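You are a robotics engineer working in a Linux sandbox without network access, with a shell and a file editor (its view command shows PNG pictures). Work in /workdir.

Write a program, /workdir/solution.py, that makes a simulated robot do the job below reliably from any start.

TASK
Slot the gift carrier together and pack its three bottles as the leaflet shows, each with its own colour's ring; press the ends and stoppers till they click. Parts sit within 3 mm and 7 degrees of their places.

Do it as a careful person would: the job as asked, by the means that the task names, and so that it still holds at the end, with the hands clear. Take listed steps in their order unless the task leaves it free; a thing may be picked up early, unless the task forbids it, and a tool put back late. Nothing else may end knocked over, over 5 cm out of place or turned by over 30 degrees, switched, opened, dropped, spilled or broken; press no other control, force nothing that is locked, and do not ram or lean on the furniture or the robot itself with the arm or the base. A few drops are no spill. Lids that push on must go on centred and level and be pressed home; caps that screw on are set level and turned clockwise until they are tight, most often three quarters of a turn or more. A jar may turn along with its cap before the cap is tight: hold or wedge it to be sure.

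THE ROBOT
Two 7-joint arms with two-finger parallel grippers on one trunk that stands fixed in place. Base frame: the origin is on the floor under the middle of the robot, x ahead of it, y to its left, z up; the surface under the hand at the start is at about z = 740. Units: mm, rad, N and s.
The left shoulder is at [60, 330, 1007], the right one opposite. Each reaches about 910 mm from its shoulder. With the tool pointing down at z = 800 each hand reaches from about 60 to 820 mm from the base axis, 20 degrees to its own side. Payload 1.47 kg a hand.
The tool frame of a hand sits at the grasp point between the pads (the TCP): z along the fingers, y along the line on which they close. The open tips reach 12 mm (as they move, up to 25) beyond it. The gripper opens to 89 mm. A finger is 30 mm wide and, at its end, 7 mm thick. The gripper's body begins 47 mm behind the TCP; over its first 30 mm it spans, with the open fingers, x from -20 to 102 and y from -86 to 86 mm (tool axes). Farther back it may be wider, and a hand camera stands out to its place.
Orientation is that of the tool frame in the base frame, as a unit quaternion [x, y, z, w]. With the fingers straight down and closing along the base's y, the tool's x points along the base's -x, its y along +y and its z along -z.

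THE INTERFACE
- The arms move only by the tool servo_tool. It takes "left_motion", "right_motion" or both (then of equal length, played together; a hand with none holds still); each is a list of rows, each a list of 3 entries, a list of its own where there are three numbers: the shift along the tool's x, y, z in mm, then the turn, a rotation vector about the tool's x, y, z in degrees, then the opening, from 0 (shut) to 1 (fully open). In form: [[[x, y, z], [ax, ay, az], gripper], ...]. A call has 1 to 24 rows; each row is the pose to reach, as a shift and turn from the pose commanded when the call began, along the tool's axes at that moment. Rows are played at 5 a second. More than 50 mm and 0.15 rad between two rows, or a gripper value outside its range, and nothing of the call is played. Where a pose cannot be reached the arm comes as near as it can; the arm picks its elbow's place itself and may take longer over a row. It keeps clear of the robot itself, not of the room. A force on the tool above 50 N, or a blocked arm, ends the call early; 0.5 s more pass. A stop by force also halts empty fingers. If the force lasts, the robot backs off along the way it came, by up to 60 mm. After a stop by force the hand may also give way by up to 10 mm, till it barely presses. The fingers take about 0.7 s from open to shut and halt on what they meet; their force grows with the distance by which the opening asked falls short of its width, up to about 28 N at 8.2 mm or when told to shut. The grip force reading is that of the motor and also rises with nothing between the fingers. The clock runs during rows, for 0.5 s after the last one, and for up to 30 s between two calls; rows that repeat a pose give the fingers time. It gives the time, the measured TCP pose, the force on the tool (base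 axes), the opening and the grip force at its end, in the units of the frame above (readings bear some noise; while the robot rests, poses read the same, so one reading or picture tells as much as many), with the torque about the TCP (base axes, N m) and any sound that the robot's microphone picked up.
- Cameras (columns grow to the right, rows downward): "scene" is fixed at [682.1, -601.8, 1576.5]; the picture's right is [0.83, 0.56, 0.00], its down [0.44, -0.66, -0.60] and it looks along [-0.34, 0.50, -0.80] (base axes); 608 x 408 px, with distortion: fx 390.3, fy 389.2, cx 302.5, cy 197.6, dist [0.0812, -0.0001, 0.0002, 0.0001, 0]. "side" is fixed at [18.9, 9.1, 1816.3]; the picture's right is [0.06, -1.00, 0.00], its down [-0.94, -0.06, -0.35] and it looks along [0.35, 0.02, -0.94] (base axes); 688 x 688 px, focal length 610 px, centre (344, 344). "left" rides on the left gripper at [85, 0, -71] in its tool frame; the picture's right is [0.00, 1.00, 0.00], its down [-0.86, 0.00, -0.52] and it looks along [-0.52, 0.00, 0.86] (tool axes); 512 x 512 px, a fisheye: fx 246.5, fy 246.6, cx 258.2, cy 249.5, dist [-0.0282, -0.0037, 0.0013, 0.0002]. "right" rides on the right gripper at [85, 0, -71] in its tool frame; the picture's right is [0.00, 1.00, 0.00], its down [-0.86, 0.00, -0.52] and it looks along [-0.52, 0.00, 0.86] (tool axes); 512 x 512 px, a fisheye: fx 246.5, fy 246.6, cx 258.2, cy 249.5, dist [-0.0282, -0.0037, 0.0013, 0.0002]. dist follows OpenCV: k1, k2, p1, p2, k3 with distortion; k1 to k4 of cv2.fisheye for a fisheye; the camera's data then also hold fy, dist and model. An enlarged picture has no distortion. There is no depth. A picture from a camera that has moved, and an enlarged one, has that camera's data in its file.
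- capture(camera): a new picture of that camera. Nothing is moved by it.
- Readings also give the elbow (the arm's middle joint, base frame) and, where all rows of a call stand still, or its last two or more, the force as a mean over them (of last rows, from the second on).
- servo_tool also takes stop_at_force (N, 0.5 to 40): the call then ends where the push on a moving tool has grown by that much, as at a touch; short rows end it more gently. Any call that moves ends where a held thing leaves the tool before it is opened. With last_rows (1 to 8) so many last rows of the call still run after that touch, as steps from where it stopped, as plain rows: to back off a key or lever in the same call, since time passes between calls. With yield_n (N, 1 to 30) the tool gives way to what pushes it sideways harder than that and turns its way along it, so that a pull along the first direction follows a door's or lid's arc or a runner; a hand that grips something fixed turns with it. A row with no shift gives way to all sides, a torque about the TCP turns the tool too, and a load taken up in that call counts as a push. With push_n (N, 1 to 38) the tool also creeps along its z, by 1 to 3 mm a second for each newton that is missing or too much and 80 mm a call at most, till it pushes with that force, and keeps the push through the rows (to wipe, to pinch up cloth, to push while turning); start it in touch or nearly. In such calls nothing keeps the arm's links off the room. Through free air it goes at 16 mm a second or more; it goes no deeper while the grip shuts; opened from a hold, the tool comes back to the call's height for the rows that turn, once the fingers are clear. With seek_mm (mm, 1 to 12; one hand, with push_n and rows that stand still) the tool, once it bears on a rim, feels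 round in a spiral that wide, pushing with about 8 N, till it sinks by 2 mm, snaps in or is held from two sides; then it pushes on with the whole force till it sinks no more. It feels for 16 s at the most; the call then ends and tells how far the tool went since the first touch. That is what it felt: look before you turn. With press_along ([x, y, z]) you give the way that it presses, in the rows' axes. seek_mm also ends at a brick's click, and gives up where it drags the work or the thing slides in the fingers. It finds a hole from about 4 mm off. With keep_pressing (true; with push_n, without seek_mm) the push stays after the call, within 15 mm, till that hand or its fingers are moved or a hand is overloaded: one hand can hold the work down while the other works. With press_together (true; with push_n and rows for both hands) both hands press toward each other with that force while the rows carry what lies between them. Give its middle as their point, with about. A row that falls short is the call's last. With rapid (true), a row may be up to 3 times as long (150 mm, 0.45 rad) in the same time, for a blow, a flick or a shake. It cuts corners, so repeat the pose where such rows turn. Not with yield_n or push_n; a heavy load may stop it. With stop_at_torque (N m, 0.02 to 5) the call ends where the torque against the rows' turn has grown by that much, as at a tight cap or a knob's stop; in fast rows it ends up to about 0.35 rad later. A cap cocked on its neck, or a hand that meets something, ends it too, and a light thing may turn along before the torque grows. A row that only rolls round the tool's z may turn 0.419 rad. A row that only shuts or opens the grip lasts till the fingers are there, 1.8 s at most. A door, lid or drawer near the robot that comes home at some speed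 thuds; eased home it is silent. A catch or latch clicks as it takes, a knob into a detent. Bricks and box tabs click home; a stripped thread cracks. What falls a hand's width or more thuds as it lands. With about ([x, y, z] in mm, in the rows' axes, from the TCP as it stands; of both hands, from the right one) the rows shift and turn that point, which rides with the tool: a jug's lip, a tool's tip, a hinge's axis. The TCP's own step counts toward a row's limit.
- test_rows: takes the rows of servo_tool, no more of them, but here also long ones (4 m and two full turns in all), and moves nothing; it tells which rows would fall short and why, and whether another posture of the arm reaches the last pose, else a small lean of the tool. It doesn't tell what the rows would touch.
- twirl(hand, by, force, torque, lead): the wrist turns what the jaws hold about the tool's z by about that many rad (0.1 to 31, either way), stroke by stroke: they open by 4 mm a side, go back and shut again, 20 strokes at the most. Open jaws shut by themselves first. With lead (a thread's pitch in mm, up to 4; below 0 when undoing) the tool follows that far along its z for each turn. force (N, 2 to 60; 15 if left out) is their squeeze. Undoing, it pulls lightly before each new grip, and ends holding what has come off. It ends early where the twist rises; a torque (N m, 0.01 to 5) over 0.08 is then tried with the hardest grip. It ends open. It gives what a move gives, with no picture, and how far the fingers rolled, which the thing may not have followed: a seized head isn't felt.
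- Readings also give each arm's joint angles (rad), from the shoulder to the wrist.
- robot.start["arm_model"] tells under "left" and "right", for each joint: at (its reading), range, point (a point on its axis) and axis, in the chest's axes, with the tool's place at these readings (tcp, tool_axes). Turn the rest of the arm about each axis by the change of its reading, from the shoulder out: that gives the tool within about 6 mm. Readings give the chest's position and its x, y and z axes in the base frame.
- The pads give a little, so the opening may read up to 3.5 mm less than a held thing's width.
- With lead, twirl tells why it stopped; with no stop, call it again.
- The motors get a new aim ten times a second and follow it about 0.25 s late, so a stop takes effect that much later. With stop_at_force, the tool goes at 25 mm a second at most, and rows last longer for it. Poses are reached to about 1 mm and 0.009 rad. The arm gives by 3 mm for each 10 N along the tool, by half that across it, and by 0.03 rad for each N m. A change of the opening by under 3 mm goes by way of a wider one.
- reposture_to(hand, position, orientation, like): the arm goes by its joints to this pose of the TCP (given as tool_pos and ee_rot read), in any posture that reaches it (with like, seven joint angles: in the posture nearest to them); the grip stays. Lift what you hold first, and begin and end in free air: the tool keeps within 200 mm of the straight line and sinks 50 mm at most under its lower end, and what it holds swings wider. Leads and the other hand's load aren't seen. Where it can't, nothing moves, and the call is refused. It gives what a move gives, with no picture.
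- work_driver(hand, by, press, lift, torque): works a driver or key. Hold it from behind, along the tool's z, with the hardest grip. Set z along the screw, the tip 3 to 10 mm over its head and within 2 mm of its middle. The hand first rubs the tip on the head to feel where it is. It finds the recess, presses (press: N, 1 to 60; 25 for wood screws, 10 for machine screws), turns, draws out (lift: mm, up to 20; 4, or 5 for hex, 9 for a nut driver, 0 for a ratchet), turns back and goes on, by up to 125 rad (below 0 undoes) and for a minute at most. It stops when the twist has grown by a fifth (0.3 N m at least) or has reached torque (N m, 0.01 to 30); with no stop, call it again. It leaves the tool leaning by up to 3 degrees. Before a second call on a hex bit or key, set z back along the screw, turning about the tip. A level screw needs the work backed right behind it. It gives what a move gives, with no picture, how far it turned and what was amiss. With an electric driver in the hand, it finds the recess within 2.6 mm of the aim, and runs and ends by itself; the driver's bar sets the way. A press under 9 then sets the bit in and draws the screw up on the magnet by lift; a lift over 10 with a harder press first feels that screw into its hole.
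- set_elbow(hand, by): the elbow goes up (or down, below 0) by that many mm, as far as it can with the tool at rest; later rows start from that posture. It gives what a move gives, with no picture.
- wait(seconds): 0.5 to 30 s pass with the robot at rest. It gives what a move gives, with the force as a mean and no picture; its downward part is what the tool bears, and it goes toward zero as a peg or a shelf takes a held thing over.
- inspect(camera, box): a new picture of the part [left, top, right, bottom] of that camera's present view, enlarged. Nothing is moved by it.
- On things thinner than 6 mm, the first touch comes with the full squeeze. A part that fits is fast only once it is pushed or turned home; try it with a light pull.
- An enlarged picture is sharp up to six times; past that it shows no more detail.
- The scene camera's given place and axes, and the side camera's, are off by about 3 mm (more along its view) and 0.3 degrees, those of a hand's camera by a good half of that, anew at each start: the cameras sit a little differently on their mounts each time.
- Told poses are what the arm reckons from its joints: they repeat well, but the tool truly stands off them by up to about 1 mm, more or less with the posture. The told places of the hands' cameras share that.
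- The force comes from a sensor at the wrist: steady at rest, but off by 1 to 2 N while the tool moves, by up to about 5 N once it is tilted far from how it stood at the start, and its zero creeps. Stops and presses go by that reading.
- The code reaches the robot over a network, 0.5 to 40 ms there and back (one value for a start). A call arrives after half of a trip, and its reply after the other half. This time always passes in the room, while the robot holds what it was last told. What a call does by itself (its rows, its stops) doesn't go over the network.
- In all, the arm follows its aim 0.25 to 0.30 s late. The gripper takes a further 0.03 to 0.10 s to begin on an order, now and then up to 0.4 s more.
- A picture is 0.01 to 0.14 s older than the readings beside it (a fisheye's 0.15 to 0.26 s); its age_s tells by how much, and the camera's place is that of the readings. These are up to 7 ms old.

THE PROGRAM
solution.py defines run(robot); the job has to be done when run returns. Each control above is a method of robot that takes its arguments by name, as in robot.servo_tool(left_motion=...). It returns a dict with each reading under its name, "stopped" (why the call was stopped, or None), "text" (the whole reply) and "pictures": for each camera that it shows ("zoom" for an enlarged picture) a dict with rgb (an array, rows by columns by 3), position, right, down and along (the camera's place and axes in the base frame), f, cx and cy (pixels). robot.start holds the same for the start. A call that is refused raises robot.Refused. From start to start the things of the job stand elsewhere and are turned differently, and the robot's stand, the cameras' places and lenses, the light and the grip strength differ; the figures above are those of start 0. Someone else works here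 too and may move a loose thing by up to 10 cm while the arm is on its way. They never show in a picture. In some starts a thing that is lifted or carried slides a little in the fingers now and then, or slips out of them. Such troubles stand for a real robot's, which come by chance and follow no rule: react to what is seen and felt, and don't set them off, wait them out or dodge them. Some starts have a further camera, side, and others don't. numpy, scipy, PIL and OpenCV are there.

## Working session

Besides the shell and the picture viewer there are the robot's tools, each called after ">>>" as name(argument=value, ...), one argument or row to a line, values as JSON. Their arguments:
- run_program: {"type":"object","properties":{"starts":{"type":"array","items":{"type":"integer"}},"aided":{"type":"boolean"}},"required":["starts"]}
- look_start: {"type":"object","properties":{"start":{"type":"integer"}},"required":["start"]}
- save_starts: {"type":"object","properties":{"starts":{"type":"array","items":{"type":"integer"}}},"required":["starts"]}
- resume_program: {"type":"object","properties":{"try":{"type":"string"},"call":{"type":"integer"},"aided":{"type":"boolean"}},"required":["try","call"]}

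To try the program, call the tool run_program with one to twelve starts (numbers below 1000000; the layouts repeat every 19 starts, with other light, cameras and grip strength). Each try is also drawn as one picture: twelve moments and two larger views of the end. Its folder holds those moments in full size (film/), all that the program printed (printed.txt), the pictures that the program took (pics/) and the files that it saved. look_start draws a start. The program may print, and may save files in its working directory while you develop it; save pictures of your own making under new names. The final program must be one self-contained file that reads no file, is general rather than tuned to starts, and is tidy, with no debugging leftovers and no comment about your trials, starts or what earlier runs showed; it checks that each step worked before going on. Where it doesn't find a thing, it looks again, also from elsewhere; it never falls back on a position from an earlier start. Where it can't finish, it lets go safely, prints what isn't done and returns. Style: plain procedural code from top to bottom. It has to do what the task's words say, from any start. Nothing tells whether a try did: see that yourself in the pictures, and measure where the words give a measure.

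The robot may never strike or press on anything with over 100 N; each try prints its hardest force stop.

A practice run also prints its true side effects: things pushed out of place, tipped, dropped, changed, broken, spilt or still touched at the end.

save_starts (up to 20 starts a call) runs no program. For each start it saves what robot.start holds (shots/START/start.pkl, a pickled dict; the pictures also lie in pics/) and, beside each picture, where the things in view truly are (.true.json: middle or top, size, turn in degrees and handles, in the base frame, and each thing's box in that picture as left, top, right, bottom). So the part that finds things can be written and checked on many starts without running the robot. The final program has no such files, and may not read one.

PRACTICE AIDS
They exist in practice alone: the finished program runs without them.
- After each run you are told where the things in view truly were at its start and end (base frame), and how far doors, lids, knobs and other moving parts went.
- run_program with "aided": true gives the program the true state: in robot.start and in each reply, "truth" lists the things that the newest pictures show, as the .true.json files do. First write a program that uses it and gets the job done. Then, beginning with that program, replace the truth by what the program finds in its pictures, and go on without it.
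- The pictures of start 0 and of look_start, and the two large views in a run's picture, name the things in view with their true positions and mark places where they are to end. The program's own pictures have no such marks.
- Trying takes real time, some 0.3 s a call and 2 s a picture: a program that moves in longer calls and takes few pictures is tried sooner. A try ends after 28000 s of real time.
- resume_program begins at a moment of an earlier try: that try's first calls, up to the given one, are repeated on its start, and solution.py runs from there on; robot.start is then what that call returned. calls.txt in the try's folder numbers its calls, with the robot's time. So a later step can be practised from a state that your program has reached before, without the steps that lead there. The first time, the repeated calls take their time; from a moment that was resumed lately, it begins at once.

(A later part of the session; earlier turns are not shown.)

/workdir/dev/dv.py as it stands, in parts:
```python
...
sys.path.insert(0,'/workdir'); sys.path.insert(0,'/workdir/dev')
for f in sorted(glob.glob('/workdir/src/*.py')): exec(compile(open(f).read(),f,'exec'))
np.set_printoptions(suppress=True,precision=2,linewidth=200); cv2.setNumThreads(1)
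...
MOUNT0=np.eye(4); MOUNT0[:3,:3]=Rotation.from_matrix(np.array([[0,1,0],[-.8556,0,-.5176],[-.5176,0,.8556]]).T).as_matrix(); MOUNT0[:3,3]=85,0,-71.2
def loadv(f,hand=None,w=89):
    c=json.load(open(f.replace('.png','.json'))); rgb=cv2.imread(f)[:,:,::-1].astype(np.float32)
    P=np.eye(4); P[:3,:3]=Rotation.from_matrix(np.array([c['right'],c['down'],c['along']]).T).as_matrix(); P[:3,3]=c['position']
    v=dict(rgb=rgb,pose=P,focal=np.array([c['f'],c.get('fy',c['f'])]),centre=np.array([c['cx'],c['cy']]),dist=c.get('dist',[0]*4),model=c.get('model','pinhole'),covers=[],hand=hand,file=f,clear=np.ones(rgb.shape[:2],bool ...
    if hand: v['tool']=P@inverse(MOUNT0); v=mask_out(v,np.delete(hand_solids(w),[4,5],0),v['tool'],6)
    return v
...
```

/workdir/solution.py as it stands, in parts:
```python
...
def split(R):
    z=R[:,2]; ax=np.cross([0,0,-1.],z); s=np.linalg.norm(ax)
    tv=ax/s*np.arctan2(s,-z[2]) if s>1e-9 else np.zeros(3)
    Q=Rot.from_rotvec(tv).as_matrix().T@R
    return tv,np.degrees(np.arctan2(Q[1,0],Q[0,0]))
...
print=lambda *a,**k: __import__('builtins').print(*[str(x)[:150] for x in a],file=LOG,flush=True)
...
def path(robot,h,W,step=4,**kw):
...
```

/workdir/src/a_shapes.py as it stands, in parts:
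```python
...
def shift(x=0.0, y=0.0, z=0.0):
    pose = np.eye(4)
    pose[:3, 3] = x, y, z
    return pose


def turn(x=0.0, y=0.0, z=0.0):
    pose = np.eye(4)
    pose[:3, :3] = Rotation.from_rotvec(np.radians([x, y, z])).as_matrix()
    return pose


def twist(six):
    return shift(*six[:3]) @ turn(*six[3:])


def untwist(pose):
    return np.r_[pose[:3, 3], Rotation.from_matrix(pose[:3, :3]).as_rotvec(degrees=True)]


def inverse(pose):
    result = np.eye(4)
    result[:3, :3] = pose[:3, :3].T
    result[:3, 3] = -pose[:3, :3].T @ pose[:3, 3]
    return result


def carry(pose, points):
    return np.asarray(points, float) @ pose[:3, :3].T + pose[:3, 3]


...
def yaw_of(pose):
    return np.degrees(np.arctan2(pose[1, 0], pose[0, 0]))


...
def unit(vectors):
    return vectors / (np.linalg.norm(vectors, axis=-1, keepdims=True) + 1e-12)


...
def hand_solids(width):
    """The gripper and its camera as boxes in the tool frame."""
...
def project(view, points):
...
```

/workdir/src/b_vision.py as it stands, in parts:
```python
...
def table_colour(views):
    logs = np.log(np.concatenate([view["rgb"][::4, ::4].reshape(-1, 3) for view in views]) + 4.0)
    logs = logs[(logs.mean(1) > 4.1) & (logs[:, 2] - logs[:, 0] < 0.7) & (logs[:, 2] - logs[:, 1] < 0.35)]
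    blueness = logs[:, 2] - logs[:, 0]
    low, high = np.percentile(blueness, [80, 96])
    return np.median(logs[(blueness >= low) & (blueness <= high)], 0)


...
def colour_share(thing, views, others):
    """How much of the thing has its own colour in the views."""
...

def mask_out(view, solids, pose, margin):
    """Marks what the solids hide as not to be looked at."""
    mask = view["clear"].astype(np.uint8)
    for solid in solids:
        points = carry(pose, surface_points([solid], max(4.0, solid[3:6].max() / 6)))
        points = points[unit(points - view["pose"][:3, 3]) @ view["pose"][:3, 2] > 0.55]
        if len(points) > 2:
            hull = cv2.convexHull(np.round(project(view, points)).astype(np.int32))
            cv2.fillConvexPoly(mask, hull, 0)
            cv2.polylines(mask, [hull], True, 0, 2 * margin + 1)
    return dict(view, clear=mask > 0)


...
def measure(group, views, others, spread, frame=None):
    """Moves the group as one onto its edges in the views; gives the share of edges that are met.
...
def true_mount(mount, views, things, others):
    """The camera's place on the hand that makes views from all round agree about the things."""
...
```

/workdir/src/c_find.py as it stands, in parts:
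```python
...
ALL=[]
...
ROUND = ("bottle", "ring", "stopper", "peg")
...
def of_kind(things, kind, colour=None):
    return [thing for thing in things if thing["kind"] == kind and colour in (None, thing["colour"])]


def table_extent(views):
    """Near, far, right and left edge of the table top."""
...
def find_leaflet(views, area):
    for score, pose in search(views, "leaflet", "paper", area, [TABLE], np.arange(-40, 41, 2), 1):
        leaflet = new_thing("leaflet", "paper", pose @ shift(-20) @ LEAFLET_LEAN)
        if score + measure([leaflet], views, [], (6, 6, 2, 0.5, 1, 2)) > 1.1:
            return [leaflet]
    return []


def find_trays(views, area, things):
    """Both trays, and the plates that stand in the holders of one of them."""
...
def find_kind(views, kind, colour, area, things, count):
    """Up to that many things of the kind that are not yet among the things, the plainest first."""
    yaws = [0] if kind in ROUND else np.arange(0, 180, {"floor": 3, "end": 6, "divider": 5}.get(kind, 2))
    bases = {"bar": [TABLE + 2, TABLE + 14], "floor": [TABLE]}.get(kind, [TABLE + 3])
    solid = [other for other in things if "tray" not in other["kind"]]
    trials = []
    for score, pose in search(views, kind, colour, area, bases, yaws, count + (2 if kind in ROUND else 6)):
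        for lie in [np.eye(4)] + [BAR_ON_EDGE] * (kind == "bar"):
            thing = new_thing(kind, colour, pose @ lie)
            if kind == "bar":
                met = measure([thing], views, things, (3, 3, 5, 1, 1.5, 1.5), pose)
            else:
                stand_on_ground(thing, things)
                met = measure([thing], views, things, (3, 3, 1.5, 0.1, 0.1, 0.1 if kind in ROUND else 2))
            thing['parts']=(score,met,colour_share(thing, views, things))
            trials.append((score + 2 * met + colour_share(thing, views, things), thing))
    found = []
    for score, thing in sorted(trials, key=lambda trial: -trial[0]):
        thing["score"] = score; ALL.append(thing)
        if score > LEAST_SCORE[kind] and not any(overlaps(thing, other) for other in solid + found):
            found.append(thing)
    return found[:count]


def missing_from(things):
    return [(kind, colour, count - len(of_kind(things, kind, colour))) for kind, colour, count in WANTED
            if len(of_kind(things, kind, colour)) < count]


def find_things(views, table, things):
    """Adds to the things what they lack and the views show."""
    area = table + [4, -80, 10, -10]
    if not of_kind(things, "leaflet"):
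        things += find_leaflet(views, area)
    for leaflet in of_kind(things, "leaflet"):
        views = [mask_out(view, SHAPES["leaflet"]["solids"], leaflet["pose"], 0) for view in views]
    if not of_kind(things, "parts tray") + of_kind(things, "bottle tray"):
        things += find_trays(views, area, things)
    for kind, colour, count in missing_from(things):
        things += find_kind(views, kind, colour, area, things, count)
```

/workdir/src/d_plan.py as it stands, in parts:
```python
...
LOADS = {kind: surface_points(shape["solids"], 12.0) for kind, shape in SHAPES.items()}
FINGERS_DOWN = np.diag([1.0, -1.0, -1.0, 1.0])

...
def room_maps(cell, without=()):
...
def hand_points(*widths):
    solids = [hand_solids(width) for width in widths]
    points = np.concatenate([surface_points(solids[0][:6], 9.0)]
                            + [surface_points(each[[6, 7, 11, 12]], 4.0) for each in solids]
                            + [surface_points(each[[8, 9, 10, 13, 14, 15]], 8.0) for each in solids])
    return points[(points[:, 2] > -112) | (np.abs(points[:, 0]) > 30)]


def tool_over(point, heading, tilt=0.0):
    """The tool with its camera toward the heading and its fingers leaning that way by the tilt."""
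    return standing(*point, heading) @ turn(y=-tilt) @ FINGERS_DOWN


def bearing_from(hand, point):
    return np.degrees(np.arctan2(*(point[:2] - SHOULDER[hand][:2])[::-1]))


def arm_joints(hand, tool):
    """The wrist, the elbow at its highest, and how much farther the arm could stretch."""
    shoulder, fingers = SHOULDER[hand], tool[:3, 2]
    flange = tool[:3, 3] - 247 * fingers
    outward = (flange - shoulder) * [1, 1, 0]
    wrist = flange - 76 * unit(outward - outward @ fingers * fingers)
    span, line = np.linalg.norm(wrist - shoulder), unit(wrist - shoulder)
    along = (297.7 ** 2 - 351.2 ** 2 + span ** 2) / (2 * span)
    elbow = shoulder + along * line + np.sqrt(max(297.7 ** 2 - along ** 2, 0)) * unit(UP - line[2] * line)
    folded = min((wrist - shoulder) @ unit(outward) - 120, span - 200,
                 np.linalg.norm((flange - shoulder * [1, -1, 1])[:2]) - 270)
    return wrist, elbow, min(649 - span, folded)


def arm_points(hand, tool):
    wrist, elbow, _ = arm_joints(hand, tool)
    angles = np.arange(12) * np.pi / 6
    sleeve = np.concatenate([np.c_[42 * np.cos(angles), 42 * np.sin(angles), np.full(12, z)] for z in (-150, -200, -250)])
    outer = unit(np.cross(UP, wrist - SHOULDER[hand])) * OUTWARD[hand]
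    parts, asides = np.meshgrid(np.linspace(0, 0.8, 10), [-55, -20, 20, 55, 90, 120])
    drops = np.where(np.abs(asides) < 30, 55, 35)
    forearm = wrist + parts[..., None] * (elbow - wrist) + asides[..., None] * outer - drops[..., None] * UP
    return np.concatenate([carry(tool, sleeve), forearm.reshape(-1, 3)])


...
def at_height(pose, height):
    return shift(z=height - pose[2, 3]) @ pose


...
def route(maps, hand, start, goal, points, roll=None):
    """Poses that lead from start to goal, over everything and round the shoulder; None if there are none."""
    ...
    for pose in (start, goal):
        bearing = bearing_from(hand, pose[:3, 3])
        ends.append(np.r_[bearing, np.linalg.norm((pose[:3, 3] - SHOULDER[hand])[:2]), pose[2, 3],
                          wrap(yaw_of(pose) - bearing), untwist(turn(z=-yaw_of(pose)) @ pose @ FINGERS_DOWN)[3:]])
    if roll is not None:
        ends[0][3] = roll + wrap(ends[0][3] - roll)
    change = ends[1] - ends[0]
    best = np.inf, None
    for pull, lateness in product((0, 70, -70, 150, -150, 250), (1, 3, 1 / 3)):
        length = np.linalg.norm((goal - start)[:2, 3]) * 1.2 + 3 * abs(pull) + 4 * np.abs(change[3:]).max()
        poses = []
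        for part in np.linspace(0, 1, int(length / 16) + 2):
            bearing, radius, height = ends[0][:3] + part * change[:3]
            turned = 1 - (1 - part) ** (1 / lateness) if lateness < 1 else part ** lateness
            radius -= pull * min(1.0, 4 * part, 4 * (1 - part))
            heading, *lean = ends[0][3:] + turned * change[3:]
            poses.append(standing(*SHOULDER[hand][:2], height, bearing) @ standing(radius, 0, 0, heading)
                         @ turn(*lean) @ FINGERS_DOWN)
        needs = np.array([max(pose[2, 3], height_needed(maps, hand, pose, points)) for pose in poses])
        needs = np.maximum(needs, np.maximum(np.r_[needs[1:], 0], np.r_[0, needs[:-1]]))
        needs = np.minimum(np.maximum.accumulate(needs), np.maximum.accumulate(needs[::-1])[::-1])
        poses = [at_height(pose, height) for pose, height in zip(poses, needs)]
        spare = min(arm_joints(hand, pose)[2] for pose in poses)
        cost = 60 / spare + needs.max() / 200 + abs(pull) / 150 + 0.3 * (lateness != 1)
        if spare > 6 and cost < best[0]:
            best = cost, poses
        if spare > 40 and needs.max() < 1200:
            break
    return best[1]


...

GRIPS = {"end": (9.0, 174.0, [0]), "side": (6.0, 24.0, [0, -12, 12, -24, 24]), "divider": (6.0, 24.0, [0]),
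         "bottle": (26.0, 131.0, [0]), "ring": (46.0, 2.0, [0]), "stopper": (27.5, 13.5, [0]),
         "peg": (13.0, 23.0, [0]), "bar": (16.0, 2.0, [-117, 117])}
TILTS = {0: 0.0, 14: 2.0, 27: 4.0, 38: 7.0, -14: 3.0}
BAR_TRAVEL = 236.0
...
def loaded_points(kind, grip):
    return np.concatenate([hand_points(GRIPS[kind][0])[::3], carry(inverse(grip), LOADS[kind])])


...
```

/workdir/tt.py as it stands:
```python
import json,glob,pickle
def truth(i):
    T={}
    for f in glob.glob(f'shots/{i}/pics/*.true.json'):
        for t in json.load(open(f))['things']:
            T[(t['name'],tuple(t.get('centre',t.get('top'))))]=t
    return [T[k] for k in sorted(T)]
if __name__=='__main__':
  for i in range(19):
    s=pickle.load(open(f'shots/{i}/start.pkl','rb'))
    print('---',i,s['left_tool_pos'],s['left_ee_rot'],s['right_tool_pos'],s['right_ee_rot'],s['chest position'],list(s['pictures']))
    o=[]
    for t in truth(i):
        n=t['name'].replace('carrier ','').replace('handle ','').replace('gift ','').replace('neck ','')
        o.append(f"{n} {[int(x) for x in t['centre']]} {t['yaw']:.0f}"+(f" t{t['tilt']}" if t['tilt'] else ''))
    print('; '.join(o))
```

```bash
cd /workdir; python3 - <<'E'
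s=open('src/d_plan.py').read()
s=s.replace("-14: 3.0}","-14: 3.0, -27: 6.0}")
s=s.replace("""span - 200,""","""span - 120,""").replace("unit(outward) - 120","unit(outward) - 110")
s=s.replace("""    return np.concatenate([carry(tool, sleeve), forearm.reshape(-1, 3)])""","""    points = np.concatenate([carry(tool, sleeve), forearm.reshape(-1, 3)])
    return points[np.linalg.norm((points - SHOULDER[hand])[:, :2], axis=1) > 130]""")
s=s.replace('''[0, -12, 12, -24, 24]''','''[-23, -3]''')
s=s.replace('''    for pull, lateness in product((0, 70, -70, 150, -150, 250), (1, 3, 1 / 3)):''','''    for pull, lateness in product((0, 70, -70, 150, -150, 250), (1, 3, 1 / 3)):''')
s=s.replace('''        poses = [at_height(pose, height) for pose, height in zip(poses, needs)]
        spare = min(arm_joints(hand, pose)[2] for pose in poses)
''','''        lowest = max(pose[2, 3] - carry(pose, points)[:, 2].min() for pose in (start, goal))
        for cruise in (CRUISE + lowest, CRUISE + lowest - 70, 0):
            raised = [at_height(pose, max(height, cruise)) for pose, height in zip(poses, needs)]
            spare = min(arm_joints(hand, pose)[2] for pose in raised)
            if spare > 20:
                break
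''')
s=s.replace("best = cost, poses","best = cost, raised")
s=s.replace("FINGERS_DOWN = np","CRUISE = 915.0\nFINGERS_DOWN = np")
open('src/d_plan.py','w').write(s)
s=open('src/b_vision.py').read()
s=s.replace("def mask_out(view, solids, pose, margin):","def mask_out(view, solids, pose, grow):").replace("    for solid in solids:\n        points = carry(pose, surface","    for solid in solids + grow * np.array([0, 0, 0, 1, 1, 1, 0]):\n        points = carry(pose, surface").replace("2 * margin + 1)","3)")
open('src/b_vision.py','w').write(s)
s=open('dev/dv.py').read()
s=s.replace("v['tool'],6)","v['tool'],2)").replace("for f in sorted(glob.glob('/workdir/src/*.py')): exec","def log(*a): pass\ndef shot(*a): pass\nfor f in sorted(glob.glob('/workdir/src/*.py')): exec")
open('dev/dv.py','w').write(s)
s=open('src/c_find.py').read()
s=s.replace("ALL=[]\n","").replace("; ALL.append(thing)","").replace("thing['parts']=(score,met,colour_share(thing, views, things))\n            ","")
s=s.replace('''        thing["score"] = score
''','')
s=s.replace('''            found.append(thing)
    return found[:count]''','''            found.append(thing)
    log('  find', colour, kind, np.array(sorted(-t[0] for t in trials)[:count + 3]) * -1, [at(t) for t in found[:count]])  #dev
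    return found[:count]''')
s=s.replace('''def find_things(views, table, things):
    """Adds to the things what they lack and the views show."""
    area = table + [4, -80, 10, -10]
    if not of_kind(things, "leaflet"):
        things += find_leaflet(views, area)
    for leaflet in of_kind(things, "leaflet"):
        views = [mask_out(view, SHAPES["leaflet"]["solids"], leaflet["pose"], 0) for view in views]
    if not of_kind(things, "parts tray") + of_kind(things, "bottle tray"):
        things += find_trays(views, area, things)
    for kind, colour, count in missing_from(things):
        things += find_kind(views, kind, colour, area, things, count)''','''def find_things(views, table, things, only=None):
    """Adds to the things what they lack and the views show."""
    area = table + [4, -80, 10, -10]
    if not of_kind(things, "leaflet"):
        things += find_leaflet(views, area)
    for leaflet in of_kind(things, "leaflet"):
        views = [mask_out(view, SHAPES["leaflet"]["solids"], leaflet["pose"], 0) for view in views]
    if not only and not of_kind(things, "parts tray") + of_kind(things, "bottle tray"):
        things += find_trays(views, area, things)
    for kind, colour, count in missing_from(things):
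        if only in (None, kind):
            things += find_kind(views, kind, colour, area, things, count)''')
open('src/c_find.py','w').write(s)
E
cat > src/e_move.py <<'E'


# ---------------------------------------------------------------- moving
# The cell is a dict of all that is known: the robot, its last reply, the things and each hand's state.

WIDEST = 88.8


def call(cell, control, **arguments):
    cell["reply"] = getattr(cell["robot"], control)(**arguments)
    return cell["reply"]


def tool_pose(cell, hand):
    pose = shift(*cell["reply"][hand + "_tool_pos"])
    pose[:3, :3] = Rotation.from_quat(cell["reply"][hand + "_ee_rot"]).as_matrix()
    return pose


def grip_width(cell, hand):
    return cell["reply"][hand + "_grip_width"]


def follow_hand(cell, hand):
    held = cell["held"][hand]
    if held:
        held["pose"] = tool_pose(cell, hand) @ inverse(held["grip"])


def play(cell, hand, poses, **limits):
    """Sends the poses as rows; True if the tool got to the last one."""
    opening = float(np.clip(cell["opening"][hand] / WIDEST, 0, 1))
    for first in range(0, len(poses), 24):
        back, batch = inverse(cell["aim"][hand]), poses[first:first + 24]
        rows = [[six[:3].tolist(), six[3:].tolist(), opening] for six in (untwist(back @ pose) for pose in batch)]
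        reply = call(cell, "servo_tool", **{hand + "_motion": rows}, **limits)
        cell["clicked"] |= "snap" in reply["text"] or "click" in reply["text"]
        follow_hand(cell, hand)
        lag = untwist(inverse(batch[-1]) @ tool_pose(cell, hand))
        logcall(cell, hand, rows, limits, lag)  #dev
        if reply["stopped"] or np.linalg.norm(lag[:3]) > 12 or np.linalg.norm(lag[3:]) > 4:
            cell["aim"][hand] = tool_pose(cell, hand)
            return False
        at_rest = first + 24 >= len(poses) and not limits
        cell["aim"][hand] = batch[-1] @ twist(0.25 * at_rest * lag)
    return True


def along_path(start, waypoints, stride):
    """Evenly spaced poses from the start through the waypoints."""
    corners = [start] + list(waypoints)
    steps = [untwist(inverse(first) @ second) for first, second in zip(corners, corners[1:])]
    marks = np.cumsum([0] + [max(np.linalg.norm(step[:3]) / stride, np.linalg.norm(step[3:]) / 7.5, 1e-6)
                             for step in steps])
    poses = []
    for mark in np.linspace(0, marks[-1], int(marks[-1]) + 2)[1:]:
        index = min(np.searchsorted(marks, mark), len(steps)) - 1
        poses.append(corners[index] @ twist(steps[index] * (mark - marks[index]) / (marks[index + 1] - marks[index])))
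    return poses


def move(cell, hand, *waypoints, stride=25.0, rest=1, **limits):
    poses = along_path(cell["aim"][hand], waypoints, stride)
    return play(cell, hand, poses + poses[-1:] * rest, **limits)


def set_fingers(cell, hand, opening):
    cell["opening"][hand] = opening
    play(cell, hand, [cell["aim"][hand]] * 4)


def settle(cell, hand, goal, point, across, tolerance):
    """Brings a point that rides with the tool to where the goal has it, along the given axes."""
    move(cell, hand, goal, stride=12.0)
    for _ in range(4):
        miss = across.T @ across @ (carry(goal, point) - carry(tool_pose(cell, hand), point))
        if np.linalg.norm(miss) < tolerance:
            break
        move(cell, hand, shift(*miss) @ cell["aim"][hand])


def riding_points(cell, hand):
    held = cell["held"][hand]
    if held:
        return loaded_points(held["kind"], held["grip"])
    return hand_points(round(grip_width(cell, hand) / 10) * 10.0, round(cell["opening"][hand] / 10) * 10.0)[::2]


def raise_elbow(cell, hand):
    sag = arm_joints(hand, tool_pose(cell, hand))[1][2] - cell["reply"][hand + "_elbow"][2]
    if sag > 15:
        call(cell, "set_elbow", hand=hand, by=float(sag))
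        log('   elbow', hand, round(sag), cell["reply"][hand + "_elbow"])  #dev


def fly(cell, hand, goal, descend=True):
    """Takes the hand up, over everything and down to the goal; True if it got there."""
    maps = room_maps(cell)
    for _ in range(2):
        roll = OUTWARD[hand] * np.degrees(cell["reply"][hand + "_joint angles"][6])
        poses = route(maps, hand, cell["aim"][hand], goal, riding_points(cell, hand), roll)
        if not poses:
            log('   NO ROUTE', hand, goal[:3, 3])  #dev
            return False
        rise = along_path(cell["aim"][hand], poses[:1], 35.0)
        if poses[0][2, 3] > cell["aim"][hand][2, 3] + 3:
            rise += rise[-1:]
        over = along_path(poses[0], poses[1:], 40.0)
        if play(cell, hand, rise + over + over[-1:] * 2):
            raise_elbow(cell, hand)
            return not descend or abs(poses[-1][2, 3] - goal[2, 3]) < 0.5 or move(cell, hand, goal, rest=2)
        raise_elbow(cell, hand)
    return False


def park(cell, hand):
    aside = min(cell["table"][3] - 215, 430) if hand == "left" else -450
    if not cell["parked"][hand]:
        cell["parked"][hand] = fly(cell, hand, tool_over((340, aside, 1130), 0))


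def travel(cell, hand, goal, descend=True):
    park(cell, HANDS[hand == "left"])
    cell["parked"][hand] = False
    return fly(cell, hand, goal, descend)


# ---------------------------------------------------------------- looking

MOUNT = shift(85, 0, -71.2) @ turn(y=-31.17) @ turn(z=90)
WIDE_BOX = [116, 110, 396, 390]


def view_of(cell, hand, picture):
    tool = tool_pose(cell, hand)
    view = {"rgb": picture["rgb"].astype(np.float32), "hand": hand, "tool": tool, "pose": tool @ cell["mount"][hand],
            "focal": np.array([picture["f"], picture.get("fy", picture["f"])]), "table": cell["tint"].get(hand),
            "centre": np.array([picture["cx"], picture["cy"]]), "dist": picture.get("dist", [0, 0]),
            "model": picture.get("model"), "clear": np.ones(picture["rgb"].shape[:2], bool)}
    keepview(view, grip_width(cell, hand))  #dev
    gripper = np.delete(hand_solids(grip_width(cell, hand)), [3, 4, 5], 0)
    return mask_out(view, gripper, tool, 0.3 if hand in cell["trued"] else 2.5)


def look(cell, hand, points=None):
    """An enlarged picture from the hand's camera: of the points, or else of all before it."""
    box_ = WIDE_BOX
    if points is not None:
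        lens = dict(cell["lens"][hand], pose=tool_pose(cell, hand) @ cell["mount"][hand])
        pixels = np.clip(project(lens, points), 60, 450)
        middle, half = (pixels.min(0) + pixels.max(0)) / 2, np.clip(np.ptp(pixels, axis=0).max() / 2 + 10, 45, 150)
        middle = np.clip(middle, 60 + half, 450 - half)
        box_ = [int(value) for value in (*(middle - half), *(middle + half))]
    return view_of(cell, hand, call(cell, "inspect", camera=hand, box=box_)["pictures"]["zoom"])


def around(point, radius):
    return point + radius * np.r_[np.eye(3)[:2], -np.eye(3)[:2]]


def outline_of(thing):
    return carry(thing["pose"], LOADS[thing["kind"]])


def look_down_at(cell, x, y, heading=0.0):
    hand = "left" if y > 0 else "right"
    camera = tool_over((0, 0, 0), heading, 31)
    goal = shift(*(np.array([x, y, 1210]) - carry(camera, MOUNT[:3, 3]))) @ camera
    while arm_joints(hand, goal)[2] < 30 and goal[0, 3] > 420:
        goal = shift(-15, 0.02 * (SHOULDER[hand][1] - y)) @ goal
    cell["opening"][hand] = 0.0
    return [look(cell, hand)] if travel(cell, hand, goal) else []


def true_camera(cell, hand, floor):
    """Finds how the camera really sits on the hand, from pictures of the floor taken all round."""
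    offset = (floor["pose"][:3, 3] - SHOULDER[hand]) * [1, 1, 0]
    views = []
    for height, reach, rolls in ((1100, 570, (115, 0, -115)), (1025, 610, (-115, 0, 115))):
        spot = SHOULDER[hand] + unit(offset) * min(np.linalg.norm(offset), reach)
        for roll in rolls:
            goal = tool_over((*spot[:2], height), bearing_from(hand, spot) + roll)
            if travel(cell, hand, goal, descend=False):
                views.append(look(cell, hand, outline_of(floor)))
    if len(views) > 3:
        seen = dict(floor, base=TABLE)
        measure([seen], views, [], (4, 4, 0.5, 0.1, 0.1, 1.5))
        cell["mount"][hand] = true_mount(cell["mount"][hand], views, [seen], [])
        cell["trued"].append(hand)
        log('  mount', hand, untwist(inverse(MOUNT) @ cell["mount"][hand]), at(seen))  #dev
    return views


def search_table(cell, views, only=None):
    """Finds what is missing in the views, and looks from further places while anything still is."""
    near, _, right, left = cell["table"]
    for depth, heading, columns in ((None, 0, 0), (280, 0, 4), (130, 35, 5), (420, -35, 5)):
        for y in np.linspace(left - 270, right + 190, columns):
            views += look_down_at(cell, max(near + depth, 370), y, heading)
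        views[:] = [dict(view, pose=view["tool"] @ cell["mount"][view["hand"]]) for view in views]
        if views:
            find_things(views, cell["table"], cell["things"], only)
        if not [lack for lack in missing_from(cell["things"]) if only in (None, lack[0])]:
            return True
    return False


def survey(cell):
    """Learns where the table and the things are, and how the cameras sit."""
    wide = []
    for hand in HANDS:
        move(cell, hand, at_height(cell["aim"][hand], max(cell["aim"][hand][2, 3], 1060)))
    for hand in HANDS:
        fly(cell, hand, tool_over((400, OUTWARD[hand] * 215, 1105), 0, 31))
        wide.append(view_of(cell, hand, call(cell, "capture", camera=hand)["pictures"][hand]))
        cell["lens"][hand] = wide[-1]
        wide[-1]["table"] = cell["tint"][hand] = table_colour(wide[-1:])
    near, _, right, left = cell["table"] = table_extent(wide)
    log('table', cell["table"], cell["tint"])  #dev
    views = []
    columns = np.linspace(left - 290, right + 210, 4)
    for column, depth in ((0, 170), (0, 400), (1, 400), (1, 170), (3, 170), (3, 400), (2, 400), (2, 170)):
        views += look_down_at(cell, near + depth, columns[column])
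    for hand in HANDS:
        own = [view for view in views + wide if view["hand"] == hand]
        cell["tint"][hand] = table_colour(own)
        for view in own:
            view["table"] = cell["tint"][hand]
    if search_table(cell, views, "floor"):
        for hand in HANDS[::-1]:
            views += true_camera(cell, hand, cell["things"][-1])
        del cell["things"][-1]
    complete = search_table(cell, views)
    cell["unseen"] = TABLE
    log('world', [(t["kind"], at(t)) for t in cell["things"] if t["kind"] not in ROUND])  #dev
    return complete


def new_cell(robot):
    cell = {"robot": robot, "reply": robot.start, "things": [], "unseen": 1000.0, "clicked": False, "trued": [],
            "lens": {}, "tint": {}, "mount": dict.fromkeys(HANDS, MOUNT), "held": dict.fromkeys(HANDS),
            "opening": dict.fromkeys(HANDS, 0.0), "parked": dict.fromkeys(HANDS, False)}
    cell["aim"] = {hand: tool_pose(cell, hand) for hand in HANDS}
    cell["table"] = np.array([200.0, 890.0, -750.0, max(530.0, cell["aim"]["left"][1, 3] + 125)])
    return cell
E
cat > dev/hooks.py <<'E'
import time, pickle
np.set_printoptions(suppress=True, precision=2, linewidth=250)
LOG = open('log.txt', 'w'); VIEWS = []; T0 = time.time(); NCALL = [0]
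def log(*a): print(*a, file=LOG, flush=True)
def at(t):
    p = t['pose']; lean = np.degrees(np.arccos(min(1, p[2, 2])))
    return f"({p[0,3]:.1f},{p[1,3]:.1f},{p[2,3]:.1f}" + ('' if t['kind'] in ROUND else f",{yaw_of(p):.1f}") + (f",L{lean:.1f})" if lean > .3 else ')')
def logcall(cell, h, rows, limits, lag):
    r = cell['reply']; x = [l[:110] for l in r['text'].split('\n') if l and not l.startswith(('left_', 'right_', 'chest', 'clock', 'left joints', 'right joints'))]
    log(f"    . {r['clock']:.0f} {h[0]} n{len(rows)}", *[f'{k[-5:]}={v}' for k, v in limits.items()], np.array(r[h + '_tool_pos']), 'lag', lag.round(1), 'F', np.array(r[h + '_force']), 'w', r[h + '_grip_width'], *(['!'] + x if x else []))
def keepview(v, w):
    VIEWS.append(dict({k: v[k] for k in ('hand', 'tool', 'pose', 'focal', 'centre', 'dist', 'model', 'table')}, w=w)); v['n'] = len(VIEWS) - 1
    pickle.dump(VIEWS, open('views.pkl', 'wb'))
def shot(cell, v, tag=''):
    VIEWS[v['n']]['things'] = [dict(t) for t in cell['things']]; VIEWS[v['n']]['tag'] = tag; VIEWS[v['n']]['table'] = v['table']
    pickle.dump(VIEWS, open('views.pkl', 'wb'))
E
cat > mk.sh <<'E'
#!/bin/bash
# mk.sh [final | extra files]
cd /workdir
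if [ "$1" = final ]; then cat src/*.py | grep -v '#dev$' > solution.py
else cat src/*.py dev/hooks.py "$@" > solution.py; fi
python3 -m py_compile solution.py && wc -l solution.py
E
chmod +x mk.sh
cat > dev/x1.py <<'E'
def run(robot):
    cell = new_cell(robot)
    log(survey(cell), time.time() - T0)
    pickle.dump({k: v for k, v in cell.items() if k in ('things', 'table', 'mount', 'tint')}, open('cell.pkl', 'wb'))
    travel(cell, 'left', tool_over((380, 330, 1050), 90))
    for r in (270, 250, 230, 215, 200, 180):
        for hd in (90, -90):
            P = along_path(cell['aim']['left'], [tool_over((60 + r, 340, 1050), 0), tool_over((60 + r, 340, 1000), hd), tool_over((60 + r, 340, 795), hd)], 400)
            P = P[::-1][::2][::-1]
            rows = [[s[:3].tolist(), s[3:].tolist(), .3] for s in (untwist(inverse(cell['aim']['left']) @ p) for p in P)]
            log(r, hd, len(rows), robot.test_rows(left_motion=rows)['text'][:300])
E
./mk.sh dev/x1.py; python3 -c "
import sys; sys.path.insert(0,'dev')
from dv import *
print(MOUNT-MOUNT0)"
```

```text
1236 solution.py
[[ 0. -0.  0.  0.]
 [ 0.  0.  0.  0.]
 [ 0.  0.  0.  0.]
 [ 0.  0.  0.  0.]]
```

>>> run_program(
  starts=[0,3,7],
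  aided=true,
)

```text
start 0: the program crashed; ended at 11 s after 6 calls; force stops 0; side effects: none; picture: runs/021_start0/film.png
truly, at the start (base frame, mm): carrier floor middle [338.0, 83.0, 748.0], turned -81.0 degrees; carrier side middle [279.0, 368.0, 771.0], turned -92.0 degrees; carrier divider middle [477.0, 366.0, 772.0], turned -92.0 degrees; handle peg middle [528.0, 80.0, 757.0], turned 109.0 degrees; carrier side middle [324.0, 366.0, 771.0], turned -92.0 degrees; carrier divider middle [476.0, 320.0, 772.0], turned -92.0 degrees; handle peg middle [230.0, 145.0, 757.0], turned 160.0 degrees; handle bar middle [365.0, 64.0, 762.0], turned 56.0 degrees; red gift bottle middle [383.0, -297.0, 821.0], turned -130.0 degrees; red neck ring middle [381.0, -430.0, 746.0], turned -171.0 degrees; yellow gift bottle middle [480.0, -315.0, 821.0], turned -90.0 degrees; yellow neck ring middle [385.0, -155.0, 752.0], turned -90.0 degrees; blue gift bottle middle [480.0, -155.0, 821.0], turned -90.0 degrees; blue neck ring middle [602.0, -311.0, 746.0], turned 39.0 degrees; carrier end middle [480.0, 462.0, 853.0], turned -92.0 degrees; carrier end middle [479.0, 414.0, 853.0], turned -92.0 degrees
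truly, at the end (base frame, mm): carrier floor middle [338.0, 83.0, 748.0], turned -81.0 degrees; carrier side middle [279.0, 368.0, 771.0], turned -92.0 degrees; carrier divider middle [477.0, 366.0, 772.0], turned -92.0 degrees; handle peg middle [528.0, 80.0, 757.0], turned 109.0 degrees; carrier side middle [324.0, 366.0, 771.0], turned -92.0 degrees; carrier divider middle [476.0, 320.0, 772.0], turned -92.0 degrees; handle peg middle [230.0, 145.0, 757.0], turned 160.0 degrees; handle bar middle [365.0, 64.0, 762.0], turned 56.0 degrees; red gift bottle middle [383.0, -297.0, 821.0], turned -130.0 degrees; red neck ring middle [381.0, -430.0, 746.0], turned -171.0 degrees; yellow gift bottle middle [480.0, -315.0, 821.0], turned -90.0 degrees; yellow neck ring middle [385.0, -155.0, 752.0], turned -90.0 degrees; blue gift bottle middle [480.0, -155.0, 821.0], turned -90.0 degrees; blue neck ring middle [602.0, -311.0, 746.0], turned 39.0 degrees; carrier end middle [480.0, 462.0, 853.0], turned -92.0 degrees; carrier end middle [479.0, 414.0, 853.0], turned -92.0 degrees
Traceback (most recent call last):
  File "solution.py", line 1228, in run
    log(survey(cell), time.time() - T0)
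        ~~~~~~^^^^^^
  File "solution.py", line 1179, in survey
    wide.append(view_of(cell, hand, call(cell, "capture", camera=hand)["pictures"][hand]))
                ~~~~~~~^^^^^^^^^^^^^^^^^^^^^^^^^^^^^^^^^^^^^^^^^^^^^^^^^^^^^^^^^^^^^^^^^^
  File "solution.py", line 1099, in view_of
    tool = tool_pose(cell, hand)
  File "solution.py", line 979, in tool_pose
    pose = shift(*cell["reply"][hand + "_tool_pos"])
                  ~~~~~~~~~~~~~^^^^^^^^^^^^^^^^^^^^
KeyError: 'left_tool_pos'

start 3: the program crashed; ended at 9 s after 5 calls; force stops 0; side effects: none; picture: runs/021_start3/film.png
truly, at the start (base frame, mm): carrier floor middle [590.0, 76.0, 748.0], turned -92.0 degrees; carrier side middle [480.0, 369.0, 771.0], turned -92.0 degrees; carrier divider middle [678.0, 368.0, 772.0], turned -92.0 degrees; handle peg middle [484.0, 164.0, 757.0], turned -7.0 degrees; carrier side middle [525.0, 368.0, 771.0], turned -92.0 degrees; carrier divider middle [677.0, 322.0, 772.0], turned -92.0 degrees; handle peg middle [869.0, 332.0, 757.0], turned -171.0 degrees; handle bar middle [575.0, 164.0, 762.0], turned -100.0 degrees; red gift bottle middle [808.0, -212.0, 815.0], turned 94.0 degrees; red neck ring middle [500.0, -278.0, 752.0], turned -53.0 degrees; yellow gift bottle middle [706.0, 4.0, 815.0], turned -21.0 degrees; yellow neck ring middle [725.0, 168.0, 746.0], turned 27.0 degrees; blue gift bottle middle [696.0, 82.0, 815.0], turned -89.0 degrees; blue neck ring middle [595.0, -209.0, 752.0], turned -84.0 degrees; carrier end middle [681.0, 464.0, 853.0], turned -92.0 degrees; carrier end middle [679.0, 416.0, 853.0], turned -92.0 degrees
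truly, at the end (base frame, mm): carrier floor middle [590.0, 76.0, 748.0], turned -92.0 degrees; carrier side middle [480.0, 369.0, 771.0], turned -92.0 degrees; carrier divider middle [678.0, 368.0, 772.0], turned -92.0 degrees; handle peg middle [484.0, 164.0, 757.0], turned -7.0 degrees; carrier side middle [525.0, 368.0, 771.0], turned -92.0 degrees; carrier divider middle [677.0, 322.0, 772.0], turned -92.0 degrees; handle peg middle [869.0, 332.0, 757.0], turned -171.0 degrees; handle bar middle [575.0, 164.0, 762.0], turned -100.0 degrees; red gift bottle middle [808.0, -212.0, 815.0], turned 94.0 degrees; red neck ring middle [500.0, -278.0, 752.0], turned -53.0 degrees; yellow gift bottle middle [706.0, 4.0, 815.0], turned -21.0 degrees; yellow neck ring middle [725.0, 168.0, 746.0], turned 27.0 degrees; blue gift bottle middle [696.0, 82.0, 815.0], turned -89.0 degrees; blue neck ring middle [595.0, -209.0, 752.0], turned -84.0 degrees; carrier end middle [681.0, 464.0, 853.0], turned -92.0 degrees; carrier end middle [679.0, 416.0, 853.0], turned -92.0 degrees
Traceback (most recent call last):
  File "solution.py", line 1228, in run
    log(survey(cell), time.time() - T0)
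        ~~~~~~^^^^^^
  File "solution.py", line 1179, in survey
    wide.append(view_of(cell, hand, call(cell, "capture", camera=hand)["pictures"][hand]))
                ~~~~~~~^^^^^^^^^^^^^^^^^^^^^^^^^^^^^^^^^^^^^^^^^^^^^^^^^^^^^^^^^^^^^^^^^^
  File "solution.py", line 1099, in view_of
    tool = tool_pose(cell, hand)
  File "solution.py", line 979, in tool_pose
    pose = shift(*cell["reply"][hand + "_tool_pos"])
                  ~~~~~~~~~~~~~^^^^^^^^^^^^^^^^^^^^
KeyError: 'left_tool_pos'

start 7: the program crashed; ended at 10 s after 5 calls; force stops 0; side effects: none; picture: runs/021_start7/film.png
truly, at the start (base frame, mm): carrier floor middle [627.0, 15.0, 748.0], turned -90.0 degrees; carrier side middle [472.0, 317.0, 771.0], turned -97.0 degrees; carrier divider middle [669.0, 296.0, 772.0], turned -97.0 degrees; handle peg middle [601.0, -127.0, 757.0], turned -133.0 degrees; carrier side middle [517.0, 311.0, 771.0], turned -97.0 degrees; carrier divider middle [663.0, 250.0, 772.0], turned -97.0 degrees; handle peg middle [718.0, 5.0, 757.0], turned -23.0 degrees; handle bar middle [608.0, 77.0, 762.0], turned -3.0 degrees; red gift bottle middle [518.0, -14.0, 815.0], turned 116.0 degrees; red neck ring middle [566.0, -462.0, 746.0], turned -105.0 degrees; yellow gift bottle middle [680.0, -365.0, 821.0], turned -90.0 degrees; yellow neck ring middle [728.0, -444.0, 746.0], turned 179.0 degrees; blue gift bottle middle [664.0, -245.0, 821.0], turned 42.0 degrees; blue neck ring middle [467.0, -108.0, 746.0], turned 121.0 degrees; carrier end middle [681.0, 391.0, 853.0], turned -97.0 degrees; carrier end middle [675.0, 343.0, 853.0], turned -97.0 degrees
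truly, at the end (base frame, mm): carrier floor middle [627.0, 15.0, 748.0], turned -90.0 degrees; carrier side middle [472.0, 317.0, 771.0], turned -97.0 degrees; carrier divider middle [669.0, 296.0, 772.0], turned -97.0 degrees; handle peg middle [601.0, -127.0, 757.0], turned -133.0 degrees; carrier side middle [517.0, 311.0, 771.0], turned -97.0 degrees; carrier divider middle [663.0, 250.0, 772.0], turned -97.0 degrees; handle peg middle [718.0, 5.0, 757.0], turned -23.0 degrees; handle bar middle [608.0, 77.0, 762.0], turned -3.0 degrees; red gift bottle middle [518.0, -14.0, 815.0], turned 116.0 degrees; red neck ring middle [566.0, -462.0, 746.0], turned -105.0 degrees; yellow gift bottle middle [680.0, -365.0, 821.0], turned -90.0 degrees; yellow neck ring middle [728.0, -444.0, 746.0], turned 179.0 degrees; blue gift bottle middle [664.0, -245.0, 821.0], turned 42.0 degrees; blue neck ring middle [467.0, -108.0, 746.0], turned 121.0 degrees; carrier end middle [681.0, 391.0, 853.0], turned -97.0 degrees; carrier end middle [675.0, 343.0, 853.0], turned -97.0 degrees
Traceback (most recent call last):
  File "solution.py", line 1228, in run
    log(survey(cell), time.time() - T0)
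        ~~~~~~^^^^^^
  File "solution.py", line 1179, in survey
    wide.append(view_of(cell, hand, call(cell, "capture", camera=hand)["pictures"][hand]))
                ~~~~~~~^^^^^^^^^^^^^^^^^^^^^^^^^^^^^^^^^^^^^^^^^^^^^^^^^^^^^^^^^^^^^^^^^^
  File "solution.py", line 1099, in view_of
    tool = tool_pose(cell, hand)
  File "solution.py", line 979, in tool_pose
    pose = shift(*cell["reply"][hand + "_tool_pos"])
                  ~~~~~~~~~~~~~^^^^^^^^^^^^^^^^^^^^
KeyError: 'left_tool_pos'
```

```bash
cd /workdir; python3 - <<'E'
s=open('src/e_move.py').read()
s=s.replace('''    cell["reply"] = getattr(cell["robot"], control)(**arguments)
    return cell["reply"]''','''    reply = getattr(cell["robot"], control)(**arguments)
    cell["reply"].update(reply)
    return reply''').replace('"reply": robot.start,','"reply": dict(robot.start),')
open('src/e_move.py','w').write(s)
E
./mk.sh dev/x1.py
```

```text
1237 solution.py
```

>>> run_program(
  starts=[3],
  aided=true,
)

```text
start 3: the program ran to its end; ended at 179 s after 92 calls; force stops 0; side effects: none; picture: runs/022_start3/film.png
truly, at the start (base frame, mm): carrier floor middle [590.0, 76.0, 748.0], turned -92.0 degrees; carrier side middle [480.0, 369.0, 771.0], turned -92.0 degrees; carrier divider middle [678.0, 368.0, 772.0], turned -92.0 degrees; handle peg middle [484.0, 164.0, 757.0], turned -7.0 degrees; carrier side middle [525.0, 368.0, 771.0], turned -92.0 degrees; carrier divider middle [677.0, 322.0, 772.0], turned -92.0 degrees; handle peg middle [869.0, 332.0, 757.0], turned -171.0 degrees; handle bar middle [575.0, 164.0, 762.0], turned -100.0 degrees; red gift bottle middle [808.0, -212.0, 815.0], turned 94.0 degrees; red neck ring middle [500.0, -278.0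, 752.0], turned -53.0 degrees; yellow gift bottle middle [706.0, 4.0, 815.0], turned -21.0 degrees; yellow neck ring middle [725.0, 168.0, 746.0], turned 27.0 degrees; blue gift bottle middle [696.0, 82.0, 815.0], turned -89.0 degrees; blue neck ring middle [595.0, -209.0, 752.0], turned -84.0 degrees; carrier end middle [681.0, 464.0, 853.0], turned -92.0 degrees; carrier end middle [679.0, 416.0, 853.0], turned -92.0 degrees
truly, at the end (base frame, mm): carrier floor middle [590.0, 76.0, 748.0], turned -92.0 degrees; carrier side middle [480.0, 369.0, 771.0], turned -92.0 degrees; carrier divider middle [678.0, 368.0, 772.0], turned -92.0 degrees; handle peg middle [484.0, 164.0, 757.0], turned -7.0 degrees; carrier side middle [525.0, 368.0, 771.0], turned -92.0 degrees; carrier divider middle [677.0, 322.0, 772.0], turned -92.0 degrees; handle peg middle [869.0, 332.0, 757.0], turned -171.0 degrees; handle bar middle [575.0, 164.0, 762.0], turned -100.0 degrees; red gift bottle middle [808.0, -212.0, 815.0], turned 94.0 degrees; red neck ring middle [500.0, -278.0, 752.0], turned -53.0 degrees; yellow gift bottle middle [706.0, 4.0, 815.0], turned -21.0 degrees; yellow neck ring middle [725.0, 168.0, 746.0], turned 27.0 degrees; blue gift bottle middle [696.0, 82.0, 815.0], turned -89.0 degrees; blue neck ring middle [595.0, -209.0, 752.0], turned -84.0 degrees; carrier end middle [681.0, 464.0, 853.0], turned -92.0 degrees; carrier end middle [679.0, 416.0, 853.0], turned -92.0 degrees
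```

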